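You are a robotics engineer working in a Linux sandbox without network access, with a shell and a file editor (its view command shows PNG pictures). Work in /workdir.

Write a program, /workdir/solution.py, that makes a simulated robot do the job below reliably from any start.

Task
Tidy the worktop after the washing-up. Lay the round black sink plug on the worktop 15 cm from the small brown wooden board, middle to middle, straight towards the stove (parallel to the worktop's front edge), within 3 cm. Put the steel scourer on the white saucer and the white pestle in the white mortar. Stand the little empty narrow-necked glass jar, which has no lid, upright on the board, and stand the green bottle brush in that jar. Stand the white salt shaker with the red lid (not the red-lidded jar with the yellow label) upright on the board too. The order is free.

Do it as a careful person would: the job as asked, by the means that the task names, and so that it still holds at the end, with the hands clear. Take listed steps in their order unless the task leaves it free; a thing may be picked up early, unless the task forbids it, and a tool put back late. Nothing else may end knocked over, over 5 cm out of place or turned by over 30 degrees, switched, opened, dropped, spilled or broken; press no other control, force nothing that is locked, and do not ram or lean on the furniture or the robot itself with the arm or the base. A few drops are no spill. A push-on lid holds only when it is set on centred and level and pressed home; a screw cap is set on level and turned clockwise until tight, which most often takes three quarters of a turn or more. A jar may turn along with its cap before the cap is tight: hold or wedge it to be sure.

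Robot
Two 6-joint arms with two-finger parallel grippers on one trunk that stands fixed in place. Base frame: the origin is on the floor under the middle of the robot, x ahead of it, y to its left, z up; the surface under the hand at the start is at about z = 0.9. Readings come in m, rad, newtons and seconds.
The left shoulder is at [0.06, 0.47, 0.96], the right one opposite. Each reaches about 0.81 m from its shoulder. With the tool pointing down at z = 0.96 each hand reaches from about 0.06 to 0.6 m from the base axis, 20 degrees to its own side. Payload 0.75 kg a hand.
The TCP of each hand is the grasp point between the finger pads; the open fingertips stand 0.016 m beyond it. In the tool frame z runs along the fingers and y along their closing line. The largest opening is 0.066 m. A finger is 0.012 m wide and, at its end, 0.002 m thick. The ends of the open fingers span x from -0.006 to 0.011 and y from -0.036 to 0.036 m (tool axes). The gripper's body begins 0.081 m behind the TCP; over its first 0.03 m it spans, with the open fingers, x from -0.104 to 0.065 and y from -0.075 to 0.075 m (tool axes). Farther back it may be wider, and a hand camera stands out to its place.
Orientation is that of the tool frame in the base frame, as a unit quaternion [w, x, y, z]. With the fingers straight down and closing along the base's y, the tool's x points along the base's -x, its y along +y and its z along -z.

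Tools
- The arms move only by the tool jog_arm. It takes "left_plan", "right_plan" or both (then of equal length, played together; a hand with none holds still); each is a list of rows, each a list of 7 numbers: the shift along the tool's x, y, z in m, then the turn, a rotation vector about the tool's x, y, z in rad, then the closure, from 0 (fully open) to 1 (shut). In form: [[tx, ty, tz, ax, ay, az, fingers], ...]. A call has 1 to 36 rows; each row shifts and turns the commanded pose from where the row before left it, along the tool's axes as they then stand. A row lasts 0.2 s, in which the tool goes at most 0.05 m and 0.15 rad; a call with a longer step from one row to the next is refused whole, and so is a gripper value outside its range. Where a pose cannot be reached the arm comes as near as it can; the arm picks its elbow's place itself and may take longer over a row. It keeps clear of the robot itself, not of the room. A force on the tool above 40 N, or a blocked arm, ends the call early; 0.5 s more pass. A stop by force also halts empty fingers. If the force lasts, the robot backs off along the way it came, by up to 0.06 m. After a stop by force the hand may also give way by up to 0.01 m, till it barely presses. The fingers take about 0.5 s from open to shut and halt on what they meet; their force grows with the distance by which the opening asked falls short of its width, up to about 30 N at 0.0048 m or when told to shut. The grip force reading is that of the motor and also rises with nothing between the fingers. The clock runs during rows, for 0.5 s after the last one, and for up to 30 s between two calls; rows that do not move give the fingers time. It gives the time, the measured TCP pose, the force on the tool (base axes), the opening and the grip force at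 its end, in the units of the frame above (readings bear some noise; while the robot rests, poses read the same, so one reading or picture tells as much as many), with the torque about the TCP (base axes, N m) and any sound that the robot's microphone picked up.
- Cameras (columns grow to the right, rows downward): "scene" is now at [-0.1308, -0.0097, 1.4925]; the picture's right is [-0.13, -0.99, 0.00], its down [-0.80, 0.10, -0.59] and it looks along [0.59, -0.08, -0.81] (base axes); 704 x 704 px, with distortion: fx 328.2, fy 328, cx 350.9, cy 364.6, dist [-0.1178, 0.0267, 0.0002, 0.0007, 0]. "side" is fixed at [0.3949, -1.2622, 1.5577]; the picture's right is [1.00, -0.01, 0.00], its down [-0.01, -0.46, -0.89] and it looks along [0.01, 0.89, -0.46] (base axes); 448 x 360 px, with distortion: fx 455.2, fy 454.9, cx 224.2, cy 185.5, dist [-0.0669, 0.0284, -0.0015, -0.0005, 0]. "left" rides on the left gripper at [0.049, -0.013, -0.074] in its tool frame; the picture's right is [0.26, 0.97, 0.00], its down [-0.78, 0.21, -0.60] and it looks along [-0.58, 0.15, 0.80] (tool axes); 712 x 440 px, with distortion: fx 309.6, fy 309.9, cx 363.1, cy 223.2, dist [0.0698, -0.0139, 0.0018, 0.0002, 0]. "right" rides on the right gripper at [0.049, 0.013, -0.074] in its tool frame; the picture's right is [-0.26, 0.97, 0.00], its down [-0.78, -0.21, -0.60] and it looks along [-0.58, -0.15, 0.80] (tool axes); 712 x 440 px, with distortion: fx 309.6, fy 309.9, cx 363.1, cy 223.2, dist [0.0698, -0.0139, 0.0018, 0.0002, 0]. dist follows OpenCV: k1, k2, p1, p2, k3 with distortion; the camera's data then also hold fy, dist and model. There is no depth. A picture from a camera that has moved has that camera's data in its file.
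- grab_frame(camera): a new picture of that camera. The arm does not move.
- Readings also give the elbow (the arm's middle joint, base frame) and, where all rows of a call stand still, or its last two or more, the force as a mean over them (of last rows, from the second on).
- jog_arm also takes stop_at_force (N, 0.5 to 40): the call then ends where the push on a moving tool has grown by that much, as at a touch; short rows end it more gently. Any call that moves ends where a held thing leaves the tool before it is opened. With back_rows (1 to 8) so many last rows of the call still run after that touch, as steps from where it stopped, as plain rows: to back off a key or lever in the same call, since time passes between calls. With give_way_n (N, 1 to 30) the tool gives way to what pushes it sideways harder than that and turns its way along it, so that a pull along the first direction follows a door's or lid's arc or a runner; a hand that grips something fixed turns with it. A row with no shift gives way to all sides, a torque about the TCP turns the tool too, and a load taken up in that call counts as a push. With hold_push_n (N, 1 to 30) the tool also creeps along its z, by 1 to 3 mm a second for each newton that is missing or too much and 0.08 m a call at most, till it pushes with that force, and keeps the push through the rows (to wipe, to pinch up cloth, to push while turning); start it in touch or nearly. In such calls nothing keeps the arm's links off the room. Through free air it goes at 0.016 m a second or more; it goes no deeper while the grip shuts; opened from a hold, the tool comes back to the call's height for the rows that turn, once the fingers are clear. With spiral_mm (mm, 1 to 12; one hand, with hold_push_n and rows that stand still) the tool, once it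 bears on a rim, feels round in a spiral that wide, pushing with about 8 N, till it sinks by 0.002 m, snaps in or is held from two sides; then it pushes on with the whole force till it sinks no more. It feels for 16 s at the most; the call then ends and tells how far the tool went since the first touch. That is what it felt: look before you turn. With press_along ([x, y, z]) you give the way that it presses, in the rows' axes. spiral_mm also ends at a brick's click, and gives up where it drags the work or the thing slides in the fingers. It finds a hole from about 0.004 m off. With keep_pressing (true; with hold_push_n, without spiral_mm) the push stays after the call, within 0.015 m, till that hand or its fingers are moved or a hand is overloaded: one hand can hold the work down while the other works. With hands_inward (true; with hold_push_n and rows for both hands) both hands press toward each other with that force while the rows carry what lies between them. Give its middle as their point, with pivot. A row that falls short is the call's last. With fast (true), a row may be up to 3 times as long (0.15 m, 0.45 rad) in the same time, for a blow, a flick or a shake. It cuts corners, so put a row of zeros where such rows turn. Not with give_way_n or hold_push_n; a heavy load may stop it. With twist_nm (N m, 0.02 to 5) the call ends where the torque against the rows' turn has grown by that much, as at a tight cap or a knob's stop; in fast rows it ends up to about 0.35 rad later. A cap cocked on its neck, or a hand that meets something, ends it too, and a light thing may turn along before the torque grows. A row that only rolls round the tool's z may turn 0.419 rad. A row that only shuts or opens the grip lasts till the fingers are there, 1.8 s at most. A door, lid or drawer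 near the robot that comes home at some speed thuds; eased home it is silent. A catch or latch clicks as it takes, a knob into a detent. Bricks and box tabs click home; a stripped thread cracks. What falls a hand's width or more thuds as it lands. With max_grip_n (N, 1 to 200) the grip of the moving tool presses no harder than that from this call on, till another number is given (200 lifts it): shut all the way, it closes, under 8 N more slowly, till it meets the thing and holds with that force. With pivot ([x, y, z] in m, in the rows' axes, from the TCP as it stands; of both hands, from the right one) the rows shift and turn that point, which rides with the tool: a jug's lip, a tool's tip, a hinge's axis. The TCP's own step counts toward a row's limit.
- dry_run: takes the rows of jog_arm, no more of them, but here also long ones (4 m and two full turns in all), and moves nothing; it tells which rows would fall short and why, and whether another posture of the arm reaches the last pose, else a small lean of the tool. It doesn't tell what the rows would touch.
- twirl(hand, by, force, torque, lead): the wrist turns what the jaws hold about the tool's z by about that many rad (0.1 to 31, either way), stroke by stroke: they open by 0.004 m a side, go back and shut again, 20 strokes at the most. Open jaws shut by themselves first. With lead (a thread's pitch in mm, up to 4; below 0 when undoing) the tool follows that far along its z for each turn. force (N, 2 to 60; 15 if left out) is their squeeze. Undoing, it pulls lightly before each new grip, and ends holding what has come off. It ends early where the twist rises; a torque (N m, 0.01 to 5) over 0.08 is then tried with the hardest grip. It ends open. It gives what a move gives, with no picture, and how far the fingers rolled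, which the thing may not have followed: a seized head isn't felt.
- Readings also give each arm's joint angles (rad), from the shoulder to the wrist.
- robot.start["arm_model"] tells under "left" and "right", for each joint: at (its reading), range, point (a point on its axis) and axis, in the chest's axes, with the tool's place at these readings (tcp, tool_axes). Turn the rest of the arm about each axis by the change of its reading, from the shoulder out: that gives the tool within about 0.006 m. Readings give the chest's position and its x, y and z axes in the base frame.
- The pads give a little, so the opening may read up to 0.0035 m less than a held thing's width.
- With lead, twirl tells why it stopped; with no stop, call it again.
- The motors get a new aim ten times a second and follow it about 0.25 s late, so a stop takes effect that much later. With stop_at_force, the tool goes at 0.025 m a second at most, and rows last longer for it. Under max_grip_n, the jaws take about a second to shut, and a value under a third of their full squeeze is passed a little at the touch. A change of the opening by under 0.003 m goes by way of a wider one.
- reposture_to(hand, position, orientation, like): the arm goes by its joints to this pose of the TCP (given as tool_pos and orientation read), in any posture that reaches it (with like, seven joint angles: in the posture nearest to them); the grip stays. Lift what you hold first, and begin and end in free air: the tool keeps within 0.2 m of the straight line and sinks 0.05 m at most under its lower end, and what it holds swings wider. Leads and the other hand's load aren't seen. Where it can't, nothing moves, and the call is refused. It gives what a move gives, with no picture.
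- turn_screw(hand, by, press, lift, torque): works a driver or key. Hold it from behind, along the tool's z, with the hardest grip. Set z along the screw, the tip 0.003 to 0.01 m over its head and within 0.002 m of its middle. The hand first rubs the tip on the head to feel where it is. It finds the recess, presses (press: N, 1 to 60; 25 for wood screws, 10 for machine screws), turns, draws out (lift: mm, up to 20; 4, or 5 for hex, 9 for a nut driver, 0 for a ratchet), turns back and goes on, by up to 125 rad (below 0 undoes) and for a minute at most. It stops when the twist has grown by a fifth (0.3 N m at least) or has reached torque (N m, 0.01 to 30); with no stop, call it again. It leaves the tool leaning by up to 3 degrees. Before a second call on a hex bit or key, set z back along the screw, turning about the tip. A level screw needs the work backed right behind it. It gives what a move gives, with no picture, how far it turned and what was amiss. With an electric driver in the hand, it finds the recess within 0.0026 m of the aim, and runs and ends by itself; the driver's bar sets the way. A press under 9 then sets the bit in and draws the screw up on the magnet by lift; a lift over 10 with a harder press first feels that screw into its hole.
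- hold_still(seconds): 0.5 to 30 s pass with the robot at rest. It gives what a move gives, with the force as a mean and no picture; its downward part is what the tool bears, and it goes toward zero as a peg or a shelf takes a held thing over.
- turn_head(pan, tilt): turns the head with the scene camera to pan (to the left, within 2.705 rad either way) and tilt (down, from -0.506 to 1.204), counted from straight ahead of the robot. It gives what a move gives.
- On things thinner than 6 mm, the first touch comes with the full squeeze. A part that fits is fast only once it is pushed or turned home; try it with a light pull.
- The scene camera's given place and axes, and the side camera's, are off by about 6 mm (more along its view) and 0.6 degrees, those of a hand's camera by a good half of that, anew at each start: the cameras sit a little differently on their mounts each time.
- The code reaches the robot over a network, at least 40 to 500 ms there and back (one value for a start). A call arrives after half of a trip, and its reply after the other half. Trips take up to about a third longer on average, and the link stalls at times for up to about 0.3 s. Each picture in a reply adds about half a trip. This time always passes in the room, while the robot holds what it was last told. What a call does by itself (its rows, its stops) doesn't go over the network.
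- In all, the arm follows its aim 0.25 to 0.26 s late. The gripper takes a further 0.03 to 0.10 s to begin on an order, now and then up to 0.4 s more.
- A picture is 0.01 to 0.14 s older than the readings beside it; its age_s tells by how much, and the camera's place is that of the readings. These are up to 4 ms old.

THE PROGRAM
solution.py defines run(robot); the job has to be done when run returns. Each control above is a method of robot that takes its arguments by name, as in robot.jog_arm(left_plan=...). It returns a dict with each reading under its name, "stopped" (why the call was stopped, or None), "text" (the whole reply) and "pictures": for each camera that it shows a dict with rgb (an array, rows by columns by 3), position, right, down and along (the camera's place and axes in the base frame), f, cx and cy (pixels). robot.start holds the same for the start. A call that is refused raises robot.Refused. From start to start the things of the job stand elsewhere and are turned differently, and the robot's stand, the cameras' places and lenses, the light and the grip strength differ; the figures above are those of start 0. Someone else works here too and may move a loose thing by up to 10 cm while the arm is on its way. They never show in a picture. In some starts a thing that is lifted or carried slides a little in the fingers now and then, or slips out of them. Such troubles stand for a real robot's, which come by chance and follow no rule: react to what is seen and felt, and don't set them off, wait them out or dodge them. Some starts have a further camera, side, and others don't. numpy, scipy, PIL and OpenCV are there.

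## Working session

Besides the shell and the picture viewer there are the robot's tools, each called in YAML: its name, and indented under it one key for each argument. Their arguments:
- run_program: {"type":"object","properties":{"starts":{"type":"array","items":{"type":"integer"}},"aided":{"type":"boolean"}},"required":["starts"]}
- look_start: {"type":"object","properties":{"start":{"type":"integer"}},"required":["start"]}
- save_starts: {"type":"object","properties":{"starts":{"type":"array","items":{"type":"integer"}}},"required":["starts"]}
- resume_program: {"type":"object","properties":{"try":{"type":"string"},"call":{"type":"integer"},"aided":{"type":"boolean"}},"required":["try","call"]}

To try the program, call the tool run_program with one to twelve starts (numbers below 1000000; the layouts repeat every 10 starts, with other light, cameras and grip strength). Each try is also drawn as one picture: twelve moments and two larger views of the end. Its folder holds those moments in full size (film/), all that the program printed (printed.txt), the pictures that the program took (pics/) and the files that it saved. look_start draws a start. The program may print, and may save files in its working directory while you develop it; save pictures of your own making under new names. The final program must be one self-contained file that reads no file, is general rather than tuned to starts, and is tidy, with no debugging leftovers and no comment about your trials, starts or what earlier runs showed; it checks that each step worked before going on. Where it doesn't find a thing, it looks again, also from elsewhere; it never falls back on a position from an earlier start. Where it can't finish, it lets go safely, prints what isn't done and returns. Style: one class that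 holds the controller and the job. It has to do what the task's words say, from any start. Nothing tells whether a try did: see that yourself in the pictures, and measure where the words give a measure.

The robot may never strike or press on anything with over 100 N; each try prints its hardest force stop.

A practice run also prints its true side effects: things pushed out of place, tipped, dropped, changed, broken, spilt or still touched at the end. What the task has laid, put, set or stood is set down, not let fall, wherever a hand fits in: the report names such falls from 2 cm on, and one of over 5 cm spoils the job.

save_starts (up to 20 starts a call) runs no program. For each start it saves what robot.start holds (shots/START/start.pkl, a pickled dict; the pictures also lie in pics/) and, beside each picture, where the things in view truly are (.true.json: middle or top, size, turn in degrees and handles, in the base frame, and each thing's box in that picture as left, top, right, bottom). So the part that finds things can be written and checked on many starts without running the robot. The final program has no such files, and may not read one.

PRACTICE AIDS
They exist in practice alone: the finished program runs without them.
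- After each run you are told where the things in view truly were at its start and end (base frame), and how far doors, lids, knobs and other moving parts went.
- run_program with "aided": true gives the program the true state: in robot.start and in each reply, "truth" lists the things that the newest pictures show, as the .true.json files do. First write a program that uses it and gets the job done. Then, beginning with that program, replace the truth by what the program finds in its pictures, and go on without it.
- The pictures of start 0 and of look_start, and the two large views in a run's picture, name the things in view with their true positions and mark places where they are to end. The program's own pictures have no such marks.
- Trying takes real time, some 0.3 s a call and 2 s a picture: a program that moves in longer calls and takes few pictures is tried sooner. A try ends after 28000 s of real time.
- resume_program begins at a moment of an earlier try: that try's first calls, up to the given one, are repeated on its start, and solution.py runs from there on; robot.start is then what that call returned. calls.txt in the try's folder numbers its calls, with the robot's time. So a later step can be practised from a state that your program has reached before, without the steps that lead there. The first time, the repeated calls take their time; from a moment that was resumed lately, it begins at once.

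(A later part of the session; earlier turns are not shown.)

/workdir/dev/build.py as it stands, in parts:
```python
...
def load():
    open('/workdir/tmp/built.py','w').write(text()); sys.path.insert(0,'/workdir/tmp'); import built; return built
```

```bash
cd /workdir; cat src/c_wfind.py src/d_plan.py
```

```text
    # ------------------------------------------------------------------ finding things

    def height_of(self, name):
        return 0.0 if name == "board" else self.PROFILES[name][-1][1]

    def as_row(self, name, thing):
        """A thing as six numbers: its middle and its axis (the board's long side)."""
        axis = thing.long_side if name == "board" else thing.axis
        return np.r_[thing.foot + axis * self.height_of(name) / 2, axis]

    def as_thing(self, name, row):
        axis = self.unit(row[3:])
        if name == "board":
            return Record(foot=row[:3], axis=self.UP, long_side=axis * (1 if axis[0] > 0 else -1))
        return Record(foot=row[:3] - axis * self.height_of(name) / 2, axis=axis)

    def visible(self, view, name, rows):
        """The share of the thing that the view would show, for each row."""
        radius = 0.05 if name == "board" else 0.7 * np.max(self.PROFILES[name], axis=0)[0]
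        along = np.linspace(-0.45, 0.45, 6)[:, None] * self.height_of(name) * self.unit(rows[:, None, 3:])
        around = self.turn(self.UP, 2.1 * np.arange(6) + np.arange(6) // 3)[..., 0] * radius
        return self.sample(view.free, *self.project(view, rows[:, None, :3] + along + around)).mean(1)

    def pool(self, views, name, rows, scores):
        """The mean of scores over the views that show the rows; what few views show counts less."""
        if len(views) == 1:
            return scores[0]
        shares = np.clip([2 * self.visible(view, name, rows) for view in views], 0.05, 1)
        return (0.08 + (shares * scores).sum(0)) / (0.4 + shares.sum(0))

    def rate(self, views, name, rows, blur):
        """Scores for rows, where the edges may be off by about blur m."""
        if len(rows) > 4000:
            parts = np.array_split(rows, len(rows) // 3000 + 1)
            return np.concatenate([self.rate(views, name, part, blur) for part in parts])
        axis = self.unit(rows[:, 3:])
        foot = rows[:, :3] - axis * self.height_of(name) / 2
        levels = [np.digitize(blur * view.fx / np.linalg.norm(foot.mean(0) - view.position), (0.9, 2.8))
                  for view in views]
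        return self.pool(views, name, rows, [self.match(view, name, foot, axis, level)
                                             for view, level in zip(views, levels)])

    def hide(self, view, name, thing, margin=0.002):
        """Leaves the part of the picture that a thing takes up out of later matches."""
        for foot, axis, radius, height in self.cylinders(name, thing):
            ring = self.turn(axis, np.arange(16) * np.pi / 8) @ self.unit(np.cross(axis, (0.3, 1, 0.1)))
            points = foot + (radius + margin) * ring + np.linspace(0, height, 6)[:, None, None] * axis
            self.cover(view, points.reshape(-1, 3))

    def polish(self, views, name, rows, spread, count):
        """Improves the most promising rows; gives them as things with their scores, the best first."""
        level = rows[:, 2].mean()

        def rating(trials, blur):
            off_level = ((trials[:, 2] - level) / spread[2]) ** 2 if spread[2] else 0.0
            return self.rate(views, name, trials, blur) * (1 - 0.02 * off_level)

        things = []
        for i in self.peaks(rating(rows, 0.004), rows * (1, 1, 1, 0.03, 0.03, 0.03), 0.012, count):
            row, score = self.climb(rating, rows[i], spread, (0.004, 0.002, 0.002, 0.001, 0.001, 0.0007, 0.0007), 90)
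            things.append(self.as_thing(name, row))
            things[-1].score = score
        return sorted(things, key=lambda thing: -thing.score)

    def refit(self, views, name, thing, reach, depth=0.0, turning=0.0):
        """The best match of a thing within reach of its place; its height and axis may be in doubt, too."""
        spread = np.array([reach, reach, depth, turning, turning, 0])
        draws = self.random.uniform(-1, 1, (int(100 + 6e5 * reach ** 2 + 3000 * turning), 6))
        rows = self.as_row(name, thing) + np.vstack([0 * draws[:1], draws, -draws]) * spread
        spread = np.minimum(spread, (0.003, 0.003, 1, 0.04, 0.04, 0))
        return self.polish(views, name, rows, spread, 1 + 2 * (reach > 0.012))[0]

    def support(self, views, name, thing):
        """How well the views bear a match out, when each may be off by a little."""
        scores = [[self.refit([view], name, thing, 0.008).score] for view in views]
        doubts = sum(which == name and np.linalg.norm(place - thing.foot) < 0.025 for which, place in self.doubts)
        return self.pool(views, name, self.as_row(name, thing)[None], scores)[0] * 0.8 ** doubts

    def ground(self, spots):
        """The spots put down on the worktop, or on the board where it lies."""
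        board, spots = self.things.get("board"), spots * (1, 1, 0) + self.WORKTOP * self.UP
        if board:
            local = (spots - board.foot) @ np.array([board.long_side, np.cross(self.UP, board.long_side)]).T
            spots[..., 2] += self.BOARD[2] * (np.abs(local) < self.BOARD[:2] / 2).all(-1)
        return spots

    def search(self, views, name, lying=False):
        """The best match of a thing anywhere on the worktop."""
        step = 0.012 if lying else self.SOUGHT[name][1]
        x, y = np.meshgrid(np.arange(0.015, 0.49, step) + self.front, np.arange(-0.62, 0.55, step))
        spots = np.c_[x.ravel(), y.ravel(), np.full(x.size, self.WORKTOP)]
        angles = np.arange(0, np.pi * (1 + lying), 0.13)
        axes = np.c_[np.cos(angles), np.sin(angles), 0 * angles] if lying or name == "board" else self.UP[None]
        if name != "board":
            spots = self.ground(spots) + (self.GRIPS[name].width if lying else self.height_of(name)) / 2 * self.UP
        rows = np.c_[np.repeat(spots, len(axes), axis=0), np.tile(axes, (len(spots), 1))]
        turning = 0.04 * (len(axes) > 1)
        things = self.polish(views, name, rows, np.array([0.5 * step, 0.5 * step, 0, turning, turning, 0]), 6)
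        for thing in things:
            thing.score = self.support(views, name, thing)
        return max(things, key=lambda thing: thing.score)

    def find_front_edge(self, view):
        """Measures where the white worktop meets its wooden front."""
        x, y = np.meshgrid(np.arange(0.14, 0.42, 0.001), np.arange(-0.6, 0.31, 0.015))
        pixels = self.project(view, np.stack([x, y, 0 * x + self.WORKTOP], -1))
        white = self.sample(view.maps["white"] - view.maps["brown"], *pixels)
        rise = cv2.filter2D(white, -1, np.repeat([[-0.125, 0.125]], 8, axis=1))
        edge, y = x[0, rise.argmax(1)][rise.max(1) > 0.8], y[rise.max(1) > 0.8, 0]
        if len(y) < 15:
            raise self.Setback("the worktop's front edge is not in view")
        pairs = self.random.integers(len(y), size=(200, 2))
        slopes = np.diff(edge[pairs])[:, 0] / (np.diff(y[pairs])[:, 0] + 1e-9)
        misses = np.abs(edge - edge[pairs[:, :1]] - slopes[:, None] * (y - y[pairs[:, :1]]))
        close = misses[np.minimum(misses, 0.004).sum(1).argmin()] < 0.004
        slope, self.front = np.polyfit(y[close], edge[close], 1)
        self.along_edge = -self.unit(np.array([slope, 1.0, 0.0]))

    def recheck(self, views, name):
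        """The match of a thing at its known place; what stands in a vessel may lean any way."""
        thing = self.things[name]
        if name in ("pestle", "brush") and self.is_home(name):
            thing = self.refit(views, name, Record(foot=thing.foot, axis=self.UP), 0.03, 0.004, 0.45)
        else:
            thing = self.refit(views, name, thing, 0.015, turning=0.03 * (name == "board" or thing.axis[2] < 0.7))
        thing.score = self.support(views, name, thing)
        return thing

    def locate(self, views, name):
        """Confirms a thing at its known place, or else finds it anew or forgets it."""
        least, known = self.SOUGHT[name][0], self.things.get(name)
        if known and max(self.visible(view, name, self.as_row(name, known)[None])[0] for view in views) < 0.4:
            return
        there = self.recheck(views, name) if known else Record(score=0.0)
        found = there
        if there.score < max(least, 0.85 * getattr(known, "score", 1.0)):
            found = self.search(views, name, lying=name == "brush")
            if name in self.disturbed and name in self.TALL and name != "brush":
                lying = self.search(views, name, lying=True)
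                found = lying if 0.85 * lying.score > found.score else found
        if there.score > max(least, 0.75 * found.score):
            known.score = there.score
            if np.linalg.norm(there.foot - known.foot) > 0.015 or name not in self.TALL:
                self.things[name] = there
        elif found.score > least:
            self.things[name] = found
        else:
            self.things.pop(name, None)

    def take_stock(self, views):
        """Locates all things that no hand holds; the first view is the scene camera's."""
        held = [hand.load.name for hand in self.hands.values() if hand.load]
        masks = [view.free.copy() for view in views]
        for name in self.SOUGHT:
            if name in held:
                continue
            self.locate(views if name in ("pestle", "jar") or name not in self.things else views[:1], name)
            guest = next((guest for guest, host in self.HOSTS.items() if host == name), None)
            if name in self.things and name != "board" and not (guest and self.is_home(guest)):
                for view in views:
                    self.hide(view, name, self.things[name], 0.002 if view is views[0] else 0.006)
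        for view, mask in zip(views, masks):
            view.free = mask

    # ------------------------------------------------------------------ planning

    def targets(self, name):
        """The places where the foot of a thing may go, and the height to bring it in at."""
        if name in ("scourer", "pestle", "brush"):
            host = self.things[self.HOSTS[name]]
            floor, rim = self.FLOORS[self.HOSTS[name]], self.PROFILES[self.HOSTS[name]][-1][1]
            return [host.foot + floor * self.UP], rim - floor + 0.025
        board = self.things["board"]
        if name == "plug":
            return [board.foot + self.PLUG_DISTANCE * self.along_edge], 0.03
        lengthwise = 0.043 * board.long_side * (1 if name == "shaker" else -1)
        sideways = np.cross(self.UP, board.long_side)
        return [board.foot + self.BOARD[2] * self.UP + lengthwise + offset * sideways
                for offset in (0, -0.016, 0.016)], 0.03

    def strain(self, angles, gap):
        """The cost of a series of poses: little room, a stretched arm, a wrist near its dead point."""
        least = gap.min(-1)
        cost = ((np.maximum(0.03 - least, 0) / 0.015) ** 2 + 2 * np.maximum(0.85 - angles[..., 2].min(-1), 0)
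                + 5 * np.maximum(0.22 - np.abs(angles[..., 4]).min(-1), 0))
        return np.where((least < -0.002) | (np.ptp(angles[..., 3], axis=-1) > 0.9), np.inf, cost)

    def grasps(self, hand, name):
        """The ways in which this hand can take the thing, the best first."""
        thing, grip = self.things[name], self.GRIPS[name]
        least, best, most = grip.tilts
        tilts = np.arange(least, most + 0.01, 0.1)
        point, depth = thing.foot + grip.height * thing.axis, grip.depth
        if thing.axis[2] > 0.7:
            tilt, swing = map(np.ravel, np.meshgrid(tilts, np.arange(-0.8, 0.81, 0.2)))
            axes = self.axes(self.bearing(hand, point) + swing, tilt)
        else:
            tilt, swing = map(np.ravel, np.meshgrid(tilts[tilts > 0.95], (-0.2, -0.1, 0, 0.1, 0.2)))
            axes = self.turn(thing.axis, swing) @ self.axes(np.arctan2(*thing.axis[1::-1]), tilt - np.pi / 2)
            depth, swing = max(0.0175 - (point[2] - self.WORKTOP), 0), 4 * swing
        position = point - depth * axes[..., 2]
        way = position[:, None] - np.linspace(0, self.STANDOFF, 5)[:, None] * axes[:, None, :, 2]
        way = np.concatenate([way, position[:, None] + self.LIFT * self.UP], 1)
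        way_axes = np.broadcast_to(axes[:, None], way.shape + (3,))
        cost = self.strain(*self.assess(hand, way, way_axes, grip.opening, skip=[name]))
        cost += np.abs(tilt - best) + np.abs(swing)
        return [Record(cost=cost[i], tilt=tilt[i], position=position[i], axes=axes[i],
                       load=Record(name=name, foot=axes[i].T @ (thing.foot - position[i]), axis=axes[i].T @ thing.axis))
                for i in np.argsort(cost) if np.isfinite(cost[i])]

    def upright_axes(self, load, heading):
        """The tool axes that hold the load upright."""
        axes = self.axes(heading, np.arctan2(-load.axis[0], -load.axis[2]))
        return axes @ self.turn((0, 0, 1), np.arcsin(load.axis[1]) * (load.axis[0] < -0.5))

    def placing(self, hand, load, feet, height):
        """The best way for this hand to set its load down at one of the places, or None."""
        name = load.name
        which, swing = map(np.ravel, np.meshgrid(range(len(feet)), np.arange(-0.8, 0.81, 0.2)))
        foot = np.array(feet)[which]
        axes = self.upright_axes(load, self.bearing(hand, foot) + swing)
        position = foot - axes @ load.foot
        down = position[:, None] + np.linspace(0, height, 4)[:, None] * self.UP
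        away = position[:, None] - np.linspace(0, self.RETREAT, 4)[:, None] * axes[:, None, :, 2]
        way_axes = np.broadcast_to(axes[:, None], down.shape + (3,))
        grip = self.GRIPS[name]
        host = [self.HOSTS[name]] if name == "scourer" else []
        first = self.assess(hand, down, way_axes, grip.width, skip=[name, *host])
        second = self.assess(hand, away, way_axes, self.release_opening(name), skip=[name, *host])
        cost = self.strain(*(np.concatenate(pair, 1) for pair in zip(first, second)))
        cost += np.abs(swing) + 0.1 * (which > 0)
        balls = self.load_balls(load)
        room = self.gap_to_things(position[:, None] + balls[:, :3] @ np.swapaxes(axes, 1, 2), balls[:, 3],
                                  [name, "board", self.HOSTS.get(name)])
        cost[room < 0.006] = np.inf
        i = cost.argmin()
        if np.isfinite(cost[i]):
            return Record(cost=cost[i], foot=foot[i], position=position[i], axes=axes[i], height=height)
        return None

    def release_opening(self, name):
        return min(self.GRIPS[name].width + 0.04, self.FULL_OPENING)

    def carry_plan(self, name, feet, height):
        """The best way for one hand to take the thing to one of the places, or None."""
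        best = None
        for hand in self.hands.values():
            tried = set()
            for grasp in self.grasps(hand, name):
                if grasp.tilt in tried or (best and grasp.cost > best.cost):
                    continue
                tried.add(grasp.tilt)
                place = self.placing(hand, grasp.load, feet, height)
                if place and (best is None or grasp.cost + place.cost < best.cost):
                    best = Record(cost=grasp.cost + place.cost, name=name, hand=hand, grasp=grasp, place=place,
                                  final=True)
        return best

    def cost_after(self, plan, name):
        """What it would cost to bring a thing home once the plan has been carried out."""
        was = self.things[plan.name]
        self.things[plan.name] = Record(foot=plan.place.foot, axis=self.UP)
        onward = self.carry_plan(name, *self.targets(name))
        self.things[plan.name] = was
        return onward.cost if onward else np.inf

    def free_spots(self, name):
        """Free places on the worktop between the two arms, the roomiest first."""
        spots = np.array([(self.front + x, y, self.WORKTOP) for x in np.arange(0.08, 0.29, 0.04)
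                          for y in np.arange(-0.16, 0.161, 0.04)])
        room = self.gap_to_things(spots[:, None] + 0.005 * self.UP, self.GRIPS[name].width / 2, [name])
        spots, room = spots[room > 0.025], room[room > 0.025]
        return spots[np.argsort(np.abs(spots[:, 1]) - 3 * np.minimum(room, 0.07))[:10]]

    def plan_for(self, name):
        """How to bring a thing home, or else to where the other hand can take it over."""
        feet, height = self.targets(name)
        plans = [plan for plan in (self.carry_plan(name, [foot], height) for foot in feet) if plan]
        for plan in plans:
            plan.rank = plan.cost + 0.1 * (plan is not plans[0])
            partner = {"jar": "shaker", "shaker": "jar"}.get(name)
            if partner in self.things and not self.is_home(partner):
                plan.rank += min(self.cost_after(plan, partner), 20)
        if name != "brush" and min((plan.cost for plan in plans), default=np.inf) > 5:
            for spot in self.free_spots(name):
                plan = self.carry_plan(name, [spot], 0.03)
                if plan and np.linalg.norm(spot - self.things[name].foot) > 0.04:
                    plan.final = False
                    plan.rank = plan.cost + self.cost_after(plan, name) + 3
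                    plans.append(plan)
        return min((plan for plan in plans if np.isfinite(plan.rank)), key=lambda plan: plan.rank, default=None)

    def next_plan(self, names):
        """The first of the things that can be moved with room to spare, or else the easiest."""
        plans = []
        for name in names:
            plan = self.plan_for(name)
            if plan and plan.cost < 2.5:
                return plan
            plans += [plan] if plan else []
        return min(plans, key=lambda plan: plan.cost, default=None)

    def is_home(self, name):
        thing = self.things.get(name)
        host = self.things.get(self.HOSTS.get(name, "board"))
        if thing is None or host is None:
            return False
        offset = thing.foot - host.foot
        if name == "plug":
            return np.linalg.norm((offset - self.PLUG_DISTANCE * self.along_edge)[:2]) < 0.02
        if name in self.HOSTS:
            return np.linalg.norm(offset[:2]) < {"scourer": 0.035, "pestle": 0.05, "brush": 0.025}[name]
        reach = np.abs([offset @ host.long_side, offset @ np.cross(self.UP, host.long_side)])
        return thing.axis[2] > 0.95 and (reach < self.BOARD[:2] / 2 - 0.02).all()
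```

```bash
cd /workdir; cat src/e_job.py dev/build.py dev/aided.py dev/truth.py dev/sheet.py dev/ev.py
```

```text
    # ------------------------------------------------------------------ the job

    def watch(self, hand, point, distance, tilts=(0.2, 1.1), best=0.5):
        """Brings the hand's camera to where it sees the point beyond the fingertips."""
        tilt, swing = map(np.ravel, np.meshgrid(np.arange(*tilts, 0.1), np.arange(-0.6, 0.61, 0.2)))
        axes = self.axes(self.bearing(hand, point) + swing, tilt)
        position = point - axes @ (np.array([0.049, 0, -0.074]) + distance * np.array([-0.33, 0, 0.944]))
        cost = self.strain(*self.survey_poses(hand, position[:, None], axes[:, None], self.FULL_OPENING))
        cost += np.abs(tilt - best) + np.abs(swing)
        if not np.isfinite(cost.min()):
            raise self.Setback(f"the {hand.side} hand has no view of the place")
        self.travel(hand, position[cost.argmin()], axes[cost.argmin()])

    def holds(self, hand):
        return self.width(hand) > 0.45 * self.GRIPS[hand.load.name].width

    def pick(self, hand, name, grasp):
        grip = self.GRIPS[name]
        axes = grasp.axes
        self.set_fingers(hand, grip.opening)
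        self.travel(hand, grasp.position - self.STANDOFF * axes[:, 2], axes)
        for distance in (0.045, 0.0):
            self.examine(hand, name)
            position = self.things[name].foot - axes @ grasp.load.foot
            self.go(hand, position - distance * axes[:, 2], axes, tolerance=0.003 if distance else 0.0012, tries=4)
        self.examine(hand, name)
        self.set_fingers(hand, grip.width + 0.004, rows=3)
        self.set_fingers(hand, 0)
        position, axes = self.pose(hand)
        thing = self.things.pop(name)
        foot = axes.T @ (thing.foot - position)
        hand.load = Record(name=name, foot=foot, axis=axes.T @ thing.axis)
        self.inspect_load(hand)
        self.shift(hand, (self.LIFT + 0.005) * self.UP, 0.008)
        self.inspect_load(hand)
        if not self.holds(hand):
            raise self.Setback(f"the {name} is not in the hand")

    def put(self, hand, place):
        name = hand.load.name
        position = place.foot - place.axes @ hand.load.foot
        self.travel(hand, position + place.height * self.UP, place.axes)
        self.go(hand, position + place.height * self.UP, place.axes, tolerance=0.003, tries=2)
        self.inspect_load(hand)
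        if not self.holds(hand):
            raise self.Setback(f"the {name} has slipped out")
        if name == "brush":
            position = position + self.aim_brush(hand, place)
        self.go(hand, position + 0.008 * self.UP, place.axes, tolerance=0.003, tries=2)
        self.go(hand, position, place.axes, speed=0.004, tries=2)
        self.inspect_load(hand)
        self.set_fingers(hand, self.GRIPS[name].width + 0.003, rows=3)
        self.set_fingers(hand, self.release_opening(name), rows=3)
        self.things[name] = Record(foot=place.foot, axis=self.UP)
        hand.load = None
        self.shift(hand, -self.RETREAT * place.axes[:, 2])

import glob,sys
def text(): return ''.join(open(f).read() for f in sorted(glob.glob('/workdir/src/*.py')))
def load():
    open('/workdir/tmp/built.py','w').write(text()); sys.path.insert(0,'/workdir/tmp'); import built; return built
import sys,pickle,time,traceback; sys.path.insert(0,'/workdir/dev')
from geo import *; from truth import *; import build, manh
B=build.load()
class A(B.Tidier):
    def __init__(s,robot):
        s.log=[]; s.T={}; s.note(robot.start); super().__init__(robot); s.log.append(('start',robot.start,None,dict(s.T)))
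    def note(s,r):
        for t in r.get('truth') or []: s.T[t['name']]=t
    def call(s,c,**k):
        r=super().call(c,**k); s.note(r); return r
    def snap(s,cam,tag):
        c=s.call('grab_frame',camera=cam)['pictures'][cam]
        c['camera']=cam; c['loads']={h.side:(dict(vars(h.load)) if h.load else None) for h in s.hands.values()}
        s.log.append((tag,c,{k:v for k,v in s.reading.items() if k not in('text','pictures','truth')},dict(s.T))); return c
    def survey(s):
        s.snap('scene','survey'); s.things,s.front=from_truth(s.T)
    def examine(s,hand,name):
        s.snap(hand.side,'examine '+name); s.things[name]=from_truth(s.T)[0][name]
    def inspect_load(s,hand):
        n=hand.load.name; s.snap(hand.side,'load '+n); t=s.T[NAMES[n]]; p,R=s.pose(hand)
        print(f"   t={s.reading['t']} {n} w={s.width(hand)} F={s.reading[hand.side+'_gripper_force']} centre in tool",(R.T@(t['centre']-p)*1000).round(1),'z',t['centre'][2],'tilt',t['tilt'],t['yaw'],'f',s.reading[hand.side+'_force'])
    def aim_brush(s,hand,place):
        L=s.hands['left']; s.set_fingers(L,.066)
        s.watch(L,place.foot+[0,0,.1],.22,best=.8); s.snap('left','insert'); s.snap('scene','insert'); print(s.reading['right_joint angles'])
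        return np.zeros(3)
    def calib(s,h):
        s.watch(h,s.things['board'].foot+[0,0,.012],.36); c=s.snap(h.side,'calib')
        S,ln,n,m=manh.segs(c); R=s.read_pose(h)[1]; k=(S[:,1]+S[:,3]<240)|(np.abs(S[:,0]+S[:,2]-720)<200)
        an=np.radians(np.arange(-10,10,.1)); e=np.abs(np.einsum('gij,nj->gni',s.turn(R[:,2],an),n[k])).min(2)
        a=an[(np.exp(-.5*(e/.015)**2)*np.minimum(ln[k],80)).sum(1).argmax()]; h.twist=s.turn(s.UP,a); print(h.side,'roll',np.degrees(a))
        s.watch(h,s.things['board'].foot+[0,0,.012],.33,best=.9); c=s.snap(h.side,'calib')
        s.watch(h,np.array([s.front+.35,s.things['board'].foot[1]+.1,.95]),.38,best=.5); c=s.snap(h.side,'back')
        s.park(h)
    def job(s):
        s.things,s.front=from_truth(s.T); s.things.pop('kettle'); 
        for h in s.hands.values(): s.park(h)
        s.call('turn_head',pan=0.05,tilt=.8); s.survey()
        for h in s.hands.values(): s.calib(h)
        for i in range(9):
            s.survey()
            todo=[n for n in s.ORDER if not s.is_home(n)]
            if not todo: break
            if len(todo)>1 and 'brush' in todo: todo.remove('brush')
            p=s.next_plan(todo)
            if p is None: print('no plan',todo); break
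            print(p.name,p.hand.side,'final',p.final,'tilt %.2f'%p.grasp.tilt,'t',s.reading['t'])
            try:
                s.pick(p.hand,p.name,p.grasp); s.put(p.hand,p.place)
            except s.Setback as e:
                print('SETBACK',e); s.set_fingers(p.hand,.066); p.hand.load=None; s.shift(p.hand,-.06*s.pose(p.hand)[1][:,2])
            for h in s.hands.values(): s.park(h)
            t=s.T[NAMES[p.name]]; print('   -> off',((t['centre']-p.place.foot)*1000).round(),'tilt',t['tilt'])
            if p.name=='brush': s.survey(); break
def run(robot):
    a=A(robot)
    try: a.job()
    finally: pickle.dump(a.log,open('log.pkl','wb'))
def collect(robot):
    s=A(robot)
    try:
        s.things,s.front=from_truth(s.T); s.things.pop('kettle')
        for h in s.hands.values(): s.park(h)
        s.call('turn_head',pan=0.05,tilt=.8); s.survey()
        for h in s.hands.values(): s.calib(h)
        for h,names in((s.hands['left'],['scourer','pestle','shaker','jar']),(s.hands['right'],['plug','brush'])):
            for n in names:
                G=s.grasps(h,n)
                if not G or G[0].cost>3: print('skip',n); continue
                g=G[0]
                try:
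                    s.set_fingers(h,s.GRIPS[n].opening); s.travel(h,g.position-.1*g.axes[:,2],g.axes); s.examine(h,n)
                    s.shift(h,.06*g.axes[:,2],.02); s.examine(h,n); s.shift(h,-.06*g.axes[:,2],.03)
                except s.Setback as e: print(n,e)
            s.park(h)
    finally: pickle.dump(s.log,open('log.pkl','wb'))
import numpy as np
from types import SimpleNamespace as Record
NAMES={'plug':'sink plug','scourer':'steel scourer','pestle':'pestle','jar':'bottle brush jar','shaker':'salt shaker','brush':'bottle brush','saucer':'saucer','mortar':'mortar','board':'small wooden board'}
UP=np.array([0,0,1.])
def from_truth(T):
    o={}
    for k,n in NAMES.items():
        t=T.get(n)
        if not t: continue
        c=np.array(t['centre']); h=t['size'][2]
        ax=UP
        if k in('brush','pestle','jar','shaker') and t['tilt']>45:
            y=np.radians(t['yaw']); ax=np.array([np.sin(y),-np.cos(y),0])
        o[k]=Record(foot=c-ax*h/2,axis=ax,tilt=t['tilt'],yaw=t['yaw'])
        if k=='brush' and t['tilt']>45: o[k].foot[2]=.9045
        if k=='board':
            y=np.radians(t['yaw']+90); o[k].long_side=np.array([np.cos(y),np.sin(y),0])
    w=T.get('worktop beside the sink')
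    if w:
        w=np.array(w['top']); o['kettle']=Record(foot=w+[.088,-.465,0],axis=UP); o['spice jar']=Record(foot=w+[.30,-.015,0],axis=UP)
    return o,w[0]-.15
import pickle,sys,cv2,numpy as np
def sheet(ims,labels,out,cols=3,scale=1):
    H=max(i.shape[0] for i in ims);W=max(i.shape[1] for i in ims); o=[]
    for im,l in zip(ims,labels):
        c=np.zeros((H,W,3),np.uint8); c[:im.shape[0],:im.shape[1]]=im
        c=cv2.resize(c,None,fx=scale,fy=scale,interpolation=cv2.INTER_AREA if scale<1 else cv2.INTER_CUBIC)
        cv2.putText(c,str(l),(4,16),0,.5,(0,0,0),3);cv2.putText(c,str(l),(4,16),0,.5,(255,255,0),1); o.append(c)
    while len(o)%cols: o.append(np.zeros_like(o[0]))
    cv2.imwrite(out,np.vstack([np.hstack(o[i:i+cols]) for i in range(0,len(o),cols)])[:,:,::-1])
if __name__=='__main__':
    L=pickle.load(open(sys.argv[1]+'/log.pkl','rb'))
    if len(sys.argv)==2:
        for i,e in enumerate(L): print(i,e[0],e[1]['rgb'].shape if 'rgb' in e[1] else '',e[3].get('pestle',{}).get('tilt'))
    else:
        idx=[int(x) for x in sys.argv[2].split(',')]
        sheet([L[i][1]['rgb'] for i in idx],[f'{i} {L[i][0]}' for i in idx],'tmp/s.png',int(sys.argv[3]),float(sys.argv[4]))
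import sys,time,glob; sys.path.insert(0,'/workdir/dev')
from geo import *; from data import shot; from truth import *; import build; from sheet import sheet
B=build.load()
def mk(d):
    t=B.Tidier(Record(start=d)); return t
def surveys():
    for f in sorted(glob.glob('/workdir/runs/*/log.pkl')):
        L=pickle.load(open(f,'rb'))
        for i,e in enumerate(L):
            if e[0] in('survey','park') and e[1]['rgb'].shape[0]==704: yield f.split('/')[3]+f':{i}',L[0][1],e[1],e[3]; break
def shots(r):
    for s in r:
        d,T=shot(s); yield str(s),d,d['pictures']['scene'],T
def outline(t,v,name,thing,im,col=(0,255,0),k=1,off=(0,0)):
    foot=np.float32(thing.foot)[None]
    if name=='board':
        ax=np.float32(thing.long_side)[None]; fr=np.float32(np.stack([ax,np.cross(UP,ax),0*ax+UP],1)); P,S,W=t.board_outline(np.einsum("nij,nj->ni", fr, v.position - foot))
    else:
        fr,d,h=t.own_axes(v,foot,np.float32(thing.axis)[None]); P,S,W=t.round_outline(name,d,h)
    P=(foot[:,None]+P@fr)[0]; u,w=t.project(v,P)
    for a,b,c in zip(u,w,W[0]):
        if c>0.25 and abs(a)<5000 and abs(b)<5000: cv2.circle(im,(int(((a-off[0]+.5)*k-.5)*16),int(((b-off[1]+.5)*k-.5)*16)),14,col,-1,cv2.LINE_AA,4)
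    return (np.array([u.mean(),w.min()])-off)*k
def worktop_crop(t,v,front):
    u,w=t.project(v,np.array([[front-.02,.5,.9],[front-.02,-.6,.9],[front+.5,.4,1.04],[front+.5,-.5,1.04]]))
    return max(int(u.min()),0),max(int(w.min()),0),min(int(u.max()),704),min(int(w.max()),704)
```

View /workdir/start0/pics/000_scene.png

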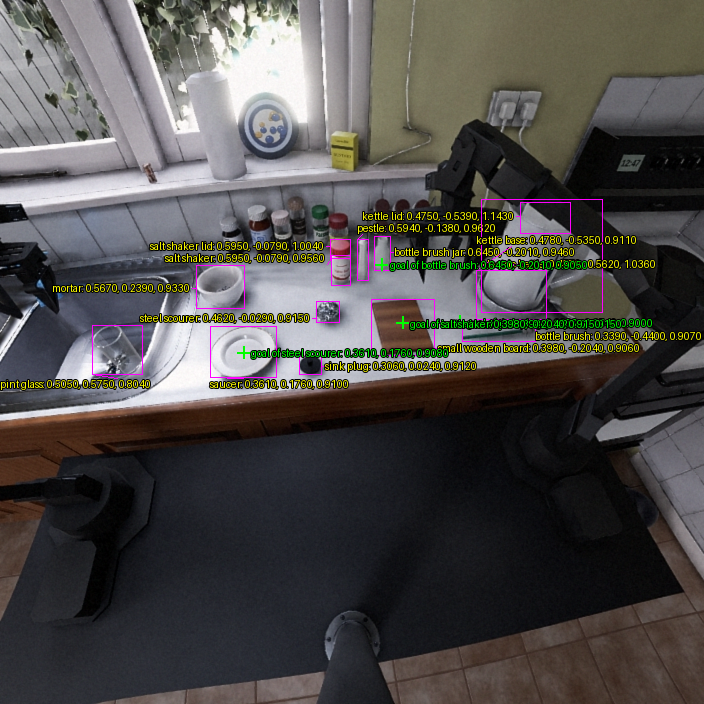

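```bash
cd /workdir; ls runs runs/005_start0; cat dev/t13.py dev/t6.py; cat dev/geo.py dev/data.py; python3 -c "
import json;d=json.load(open('shots/0/pics/000_scene.true.json'))
for t in (d if isinstance(d,list) else d['things']): print(t)
" | cut -c1-330
```

```text
runs:
002_start0
003_start5
004_start5
005_start0
006_start1
006_start19
006_start3
006_start7

runs/005_start0:
calls.txt
film
film.png
log.pkl
pics
printed.txt
solution.py
from ev import *
CAL=pickle.load(open('tmp/cal.pkl','rb'))
for f in sorted(glob.glob('/workdir/runs/00[56]*/log.pkl')):
    L=pickle.load(open(f,'rb')); th,fr=from_truth(L[1][3])
    for idx in ([],[4],[4,7]):
        t=mk(L[0][1]); t.reading=L[1][2]; t0=time.time(); V=[t.make_view(L[1][1])]; t.find_front_edge(V[0]); t.take_stock(V)
        if idx:
            for n in('pestle','jar'): t.things.pop(n,None)
            for i in idx:
                t.reading=L[i][2]; c=L[i][1]; h=t.hands[c['camera']]; h.mount,h.wrist_errors,_=CAL[f,h.side]; V.append(t.make_view(c,h))
            t.take_stock(V)
        s=f[-11:-8]+' %d'%len(V)
        for n in(t.SOUGHT if not idx else('shaker','jar','pestle')):
            a=t.things.get(n); s+=' |%s '%n[:3]+('---' if not a else '%.2f %.0f %.0f'%(a.score,*((a.foot-th[n].foot)[:2]*1000)))
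        print(s,'%.1fs'%(time.time()-t0))
from ev import *
CAL={}
for f in sorted(glob.glob('/workdir/runs/00[456]*/log.pkl')):
    L=pickle.load(open(f,'rb')); t=mk(L[0][1]); th,fr=from_truth(L[1][3]); v=t.make_view(L[1][1]); t.find_front_edge(v)
    x,y=np.meshgrid(np.arange(t.front+.02,t.front+.5,.014),np.arange(-.62,.55,.014))
    b=t.as_thing('board',t.search(v,'board',t.grid('board',np.c_[x.ravel(),y.ravel(),0*x.ravel()+.9]),.014)[0][1]); t.things['board']=b
    print(f.split('/')[3],'scene err',(b.foot-th['board'].foot)*1000,'yaw %.1f'%np.degrees(np.cross(th['board'].long_side,b.long_side)[2]))
    for i,e in enumerate(L):
        if e[0]!='calib': continue
        t.reading=e[2]; c=e[1]
        h=min(t.hands.values(),key=lambda h:np.linalg.norm(t.read_pose(h)[0]-c['position'])); h.wrist_errors=np.zeros(3); h.mount=np.zeros(3)
        t.measure_mount(h,[t.fingertip_rating(h,t.make_view(c,h))])
        try: o=t.measure_wrist(h,t.make_view(c,h))
        except t.Setback as ex: print(ex); continue
        roll=np.degrees(h.wrist_errors).round(1)
        print('   ',i,h.side,'mount',(h.mount*1000).round(1),roll,'err',((b.foot+o-th['board'].foot)*1000).round(1))
        CAL.setdefault((f,h.side),(h.mount.copy(),h.wrist_errors.copy(),b.foot+o-th['board'].foot))
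pickle.dump(CAL,open('tmp/cal.pkl','wb'))
import numpy as np, cv2, pickle
from scipy.spatial.transform import Rotation as Rot
np.set_printoptions(precision=4,suppress=True,linewidth=200)
def camR(c): 
    R=np.array([c['right'],c['down'],c['along']],float); U,_,V=np.linalg.svd(R); return U@V
def proj(c,P,R=None,t=None):
    R=camR(c) if R is None else R; t=np.array(c['position']) if t is None else t
    Q=(np.asarray(P)-t)@R.T; x=Q[...,0]/Q[...,2]; y=Q[...,1]/Q[...,2]; k1,k2,p1,p2,k3=c['dist']; r=x*x+y*y; g=1+k1*r+k2*r*r+k3*r**3
    return np.stack([c['f']*(x*g+2*p1*x*y+p2*(r+2*x*x))+c['cx'],c['fy']*(y*g+p1*(r+2*y*y)+2*p2*x*y)+c['cy']],-1)
def rays(c,uv):
    K=np.array([[c['f'],0,c['cx']],[0,c['fy'],c['cy']],[0,0,1]])
    n=cv2.undistortPointsIter(np.asarray(uv,float).reshape(-1,1,2),K,np.array(c['dist'],float),None,None,(3,30,1e-8)).reshape(-1,2)
    return np.c_[n,np.ones(len(n))]@camR(c)
def circ(c,r,z,n=60):
    a=np.linspace(0,2*np.pi,n); return np.c_[c[0]+r*np.cos(a),c[1]+r*np.sin(a),np.full(n,z)]
def wires(T):
    o=[]
    for k,rings in {'sink plug':[(.025,.902)],'saucer':[(.075,.92)],'mortar':[(.06,.967)],'pestle':[(.016,.915),(.01,1.015)],'bottle brush jar':[(.0215,.9),(.013,.992)],'salt shaker':[(.024,.9),(.025,1.015)],'steel scourer':[(.03,.915)]}.items():
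        if k in T: o+=[circ(T[k]['centre'],r,z) for r,z in rings]
    if 'small wooden board' in T:
        b=np.array(T['small wooden board']['centre']); C=np.array([[-1,-1],[1,-1],[1,1],[-1,1],[-1,-1]])*[.085,.06]+b[:2]
        o.append(np.vstack([np.c_[np.linspace(C[i],C[i+1],10),np.full(10,.912)] for i in range(4)]))
    if 'bottle brush' in T:
        b=np.array(T['bottle brush']['centre']); o.append(np.linspace(b-[0,.095,0],b+[0,.095,0],10))
    return o
def draw(c,W,im=None,R=None,t=None,col=(0,255,0)):
    im=c['rgb'].copy() if im is None else im
    RR=camR(c) if R is None else R
    for w in W:
        Q=(w-np.array(c['position']))@RR.T
        if (Q[:,2]<.02).any() or (np.abs(Q[:,:2]/Q[:,2:])>1.7).any(): continue
        cv2.polylines(im,[np.int32(proj(c,w,R,t)*16)],False,col,1,cv2.LINE_AA,4)
    return im
import pickle,json
def shot(s):
    d=pickle.load(open(f'/workdir/shots/{s}/start.pkl','rb')); T={}
    for c in d['pictures']:
        for t in json.load(open(f'/workdir/shots/{s}/pics/000_{c}.true.json'))['things']: T[t['name']]=t
    return d,T
{'name': 'sink plug', 'centre': [0.306, 0.024, 0.912], 'size': [0.05, 0.05, 0.024], 'yaw': -10.0, 'tilt': 0, 'foot_top_z': [0.9, 0.924], 'box': [299, 356, 321, 374]}
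{'name': 'worktop beside the sink', 'top': [0.39, -0.07, 0.9], 'size': [0.68, 0.24], 'yaw': -90.0}
{'name': 'steel scourer', 'centre': [0.462, -0.029, 0.915], 'size': [0.064, 0.056, 0.03], 'yaw': 158.0, 'tilt': 10, 'foot_top_z': [0.893, 0.936], 'box': [316, 301, 339, 322]}
{'name': 'saucer', 'centre': [0.361, 0.176, 0.91], 'size': [0.15, 0.15, 0.02], 'yaw': -157.0, 'tilt': 0, 'foot_top_z': [0.9, 0.92], 'box': [210, 326, 276, 377]}
{'name': 'pestle', 'centre': [0.594, -0.138, 0.962], 'size': [0.032, 0.032, 0.125], 'yaw': -110.0, 'tilt': 0, 'foot_top_z': [0.9, 1.025], 'box': [357, 239, 368, 280]}
{'name': 'mortar', 'centre': [0.567, 0.239, 0.933], 'size': [0.12, 0.12, 0.067], 'yaw': 128.0, 'tilt': 0, 'foot_top_z': [0.9, 0.967], 'box': [196, 265, 244, 308]}
{'name': 'bottle brush jar', 'centre': [0.645, -0.201, 0.946], 'size': [0.043, 0.043, 0.092], 'yaw': -115.0, 'tilt': 0, 'foot_top_z': [0.9, 0.992], 'box': [374, 236, 390, 270]}
{'name': 'small wooden board', 'centre': [0.398, -0.204, 0.906], 'size': [0.12, 0.17, 0.012], 'yaw': -90.0, 'tilt': 0, 'foot_top_z': [0.9, 0.912], 'box': [371, 299, 434, 355]}
{'name': 'bottle brush', 'centre': [0.339, -0.44, 0.907], 'size': [0.017, 0.016, 0.19], 'yaw': 0.0, 'tilt': 89, 'foot_top_z': [0.896, 0.917], 'box': [462, 326, 535, 341]}
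{'name': 'soap bottle', 'top': [0.645, -0.201, 0.905], 'size': [0.028, 0.028], 'yaw': -115.0}
{'name': 'salt shaker', 'centre': [0.595, -0.079, 0.956], 'size': [0.048, 0.048, 0.112], 'yaw': -88.0, 'tilt': 0, 'foot_top_z': [0.9, 1.012], 'box': [331, 255, 350, 285]}
{'name': 'salt shaker lid', 'centre': [0.595, -0.079, 1.004], 'size': [0.05, 0.049, 0.022], 'yaw': -88.0, 'tilt': 0, 'foot_top_z': [0.993, 1.015], 'box': [330, 239, 350, 258]}
{'name': 'kettle lid', 'centre': [0.475, -0.539, 1.143], 'handles': [[0.488, -0.523, 1.167]], 'moves': 'turns', 'axis': [0.79, -0.62, 0.0], 'pivot': [0.431, -0.595, 1.144], 'now': -0.0, 'shut_open': [0.0, 82.0], 'box': [520, 202, 570, 233]}
{'name': 'electric kettle', 'centre': [0.457, -0.562, 1.036], 'size': [0.226, 0.157, 0.24], 'yaw': -128.0, 'tilt': 0, 'foot_top_z': [0.916, 1.156], 'box': [481, 199, 602, 312]}
{'name': 'pint glass', 'centre': [0.505, 0.575, 0.804], 'size': [0.08, 0.076, 0.135], 'yaw': -90.0, 'tilt': 0, 'foot_top_z': [0.736, 0.872], 'box': [92, 325, 142, 374]}
{'name': 'kettle base', 'centre': [0.478, -0.535, 0.911], 'size': [0.183, 0.183, 0.023], 'yaw': -128.0, 'tilt': 0, 'foot_top_z': [0.9, 0.923], 'box': [476, 270, 546, 319]}
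```

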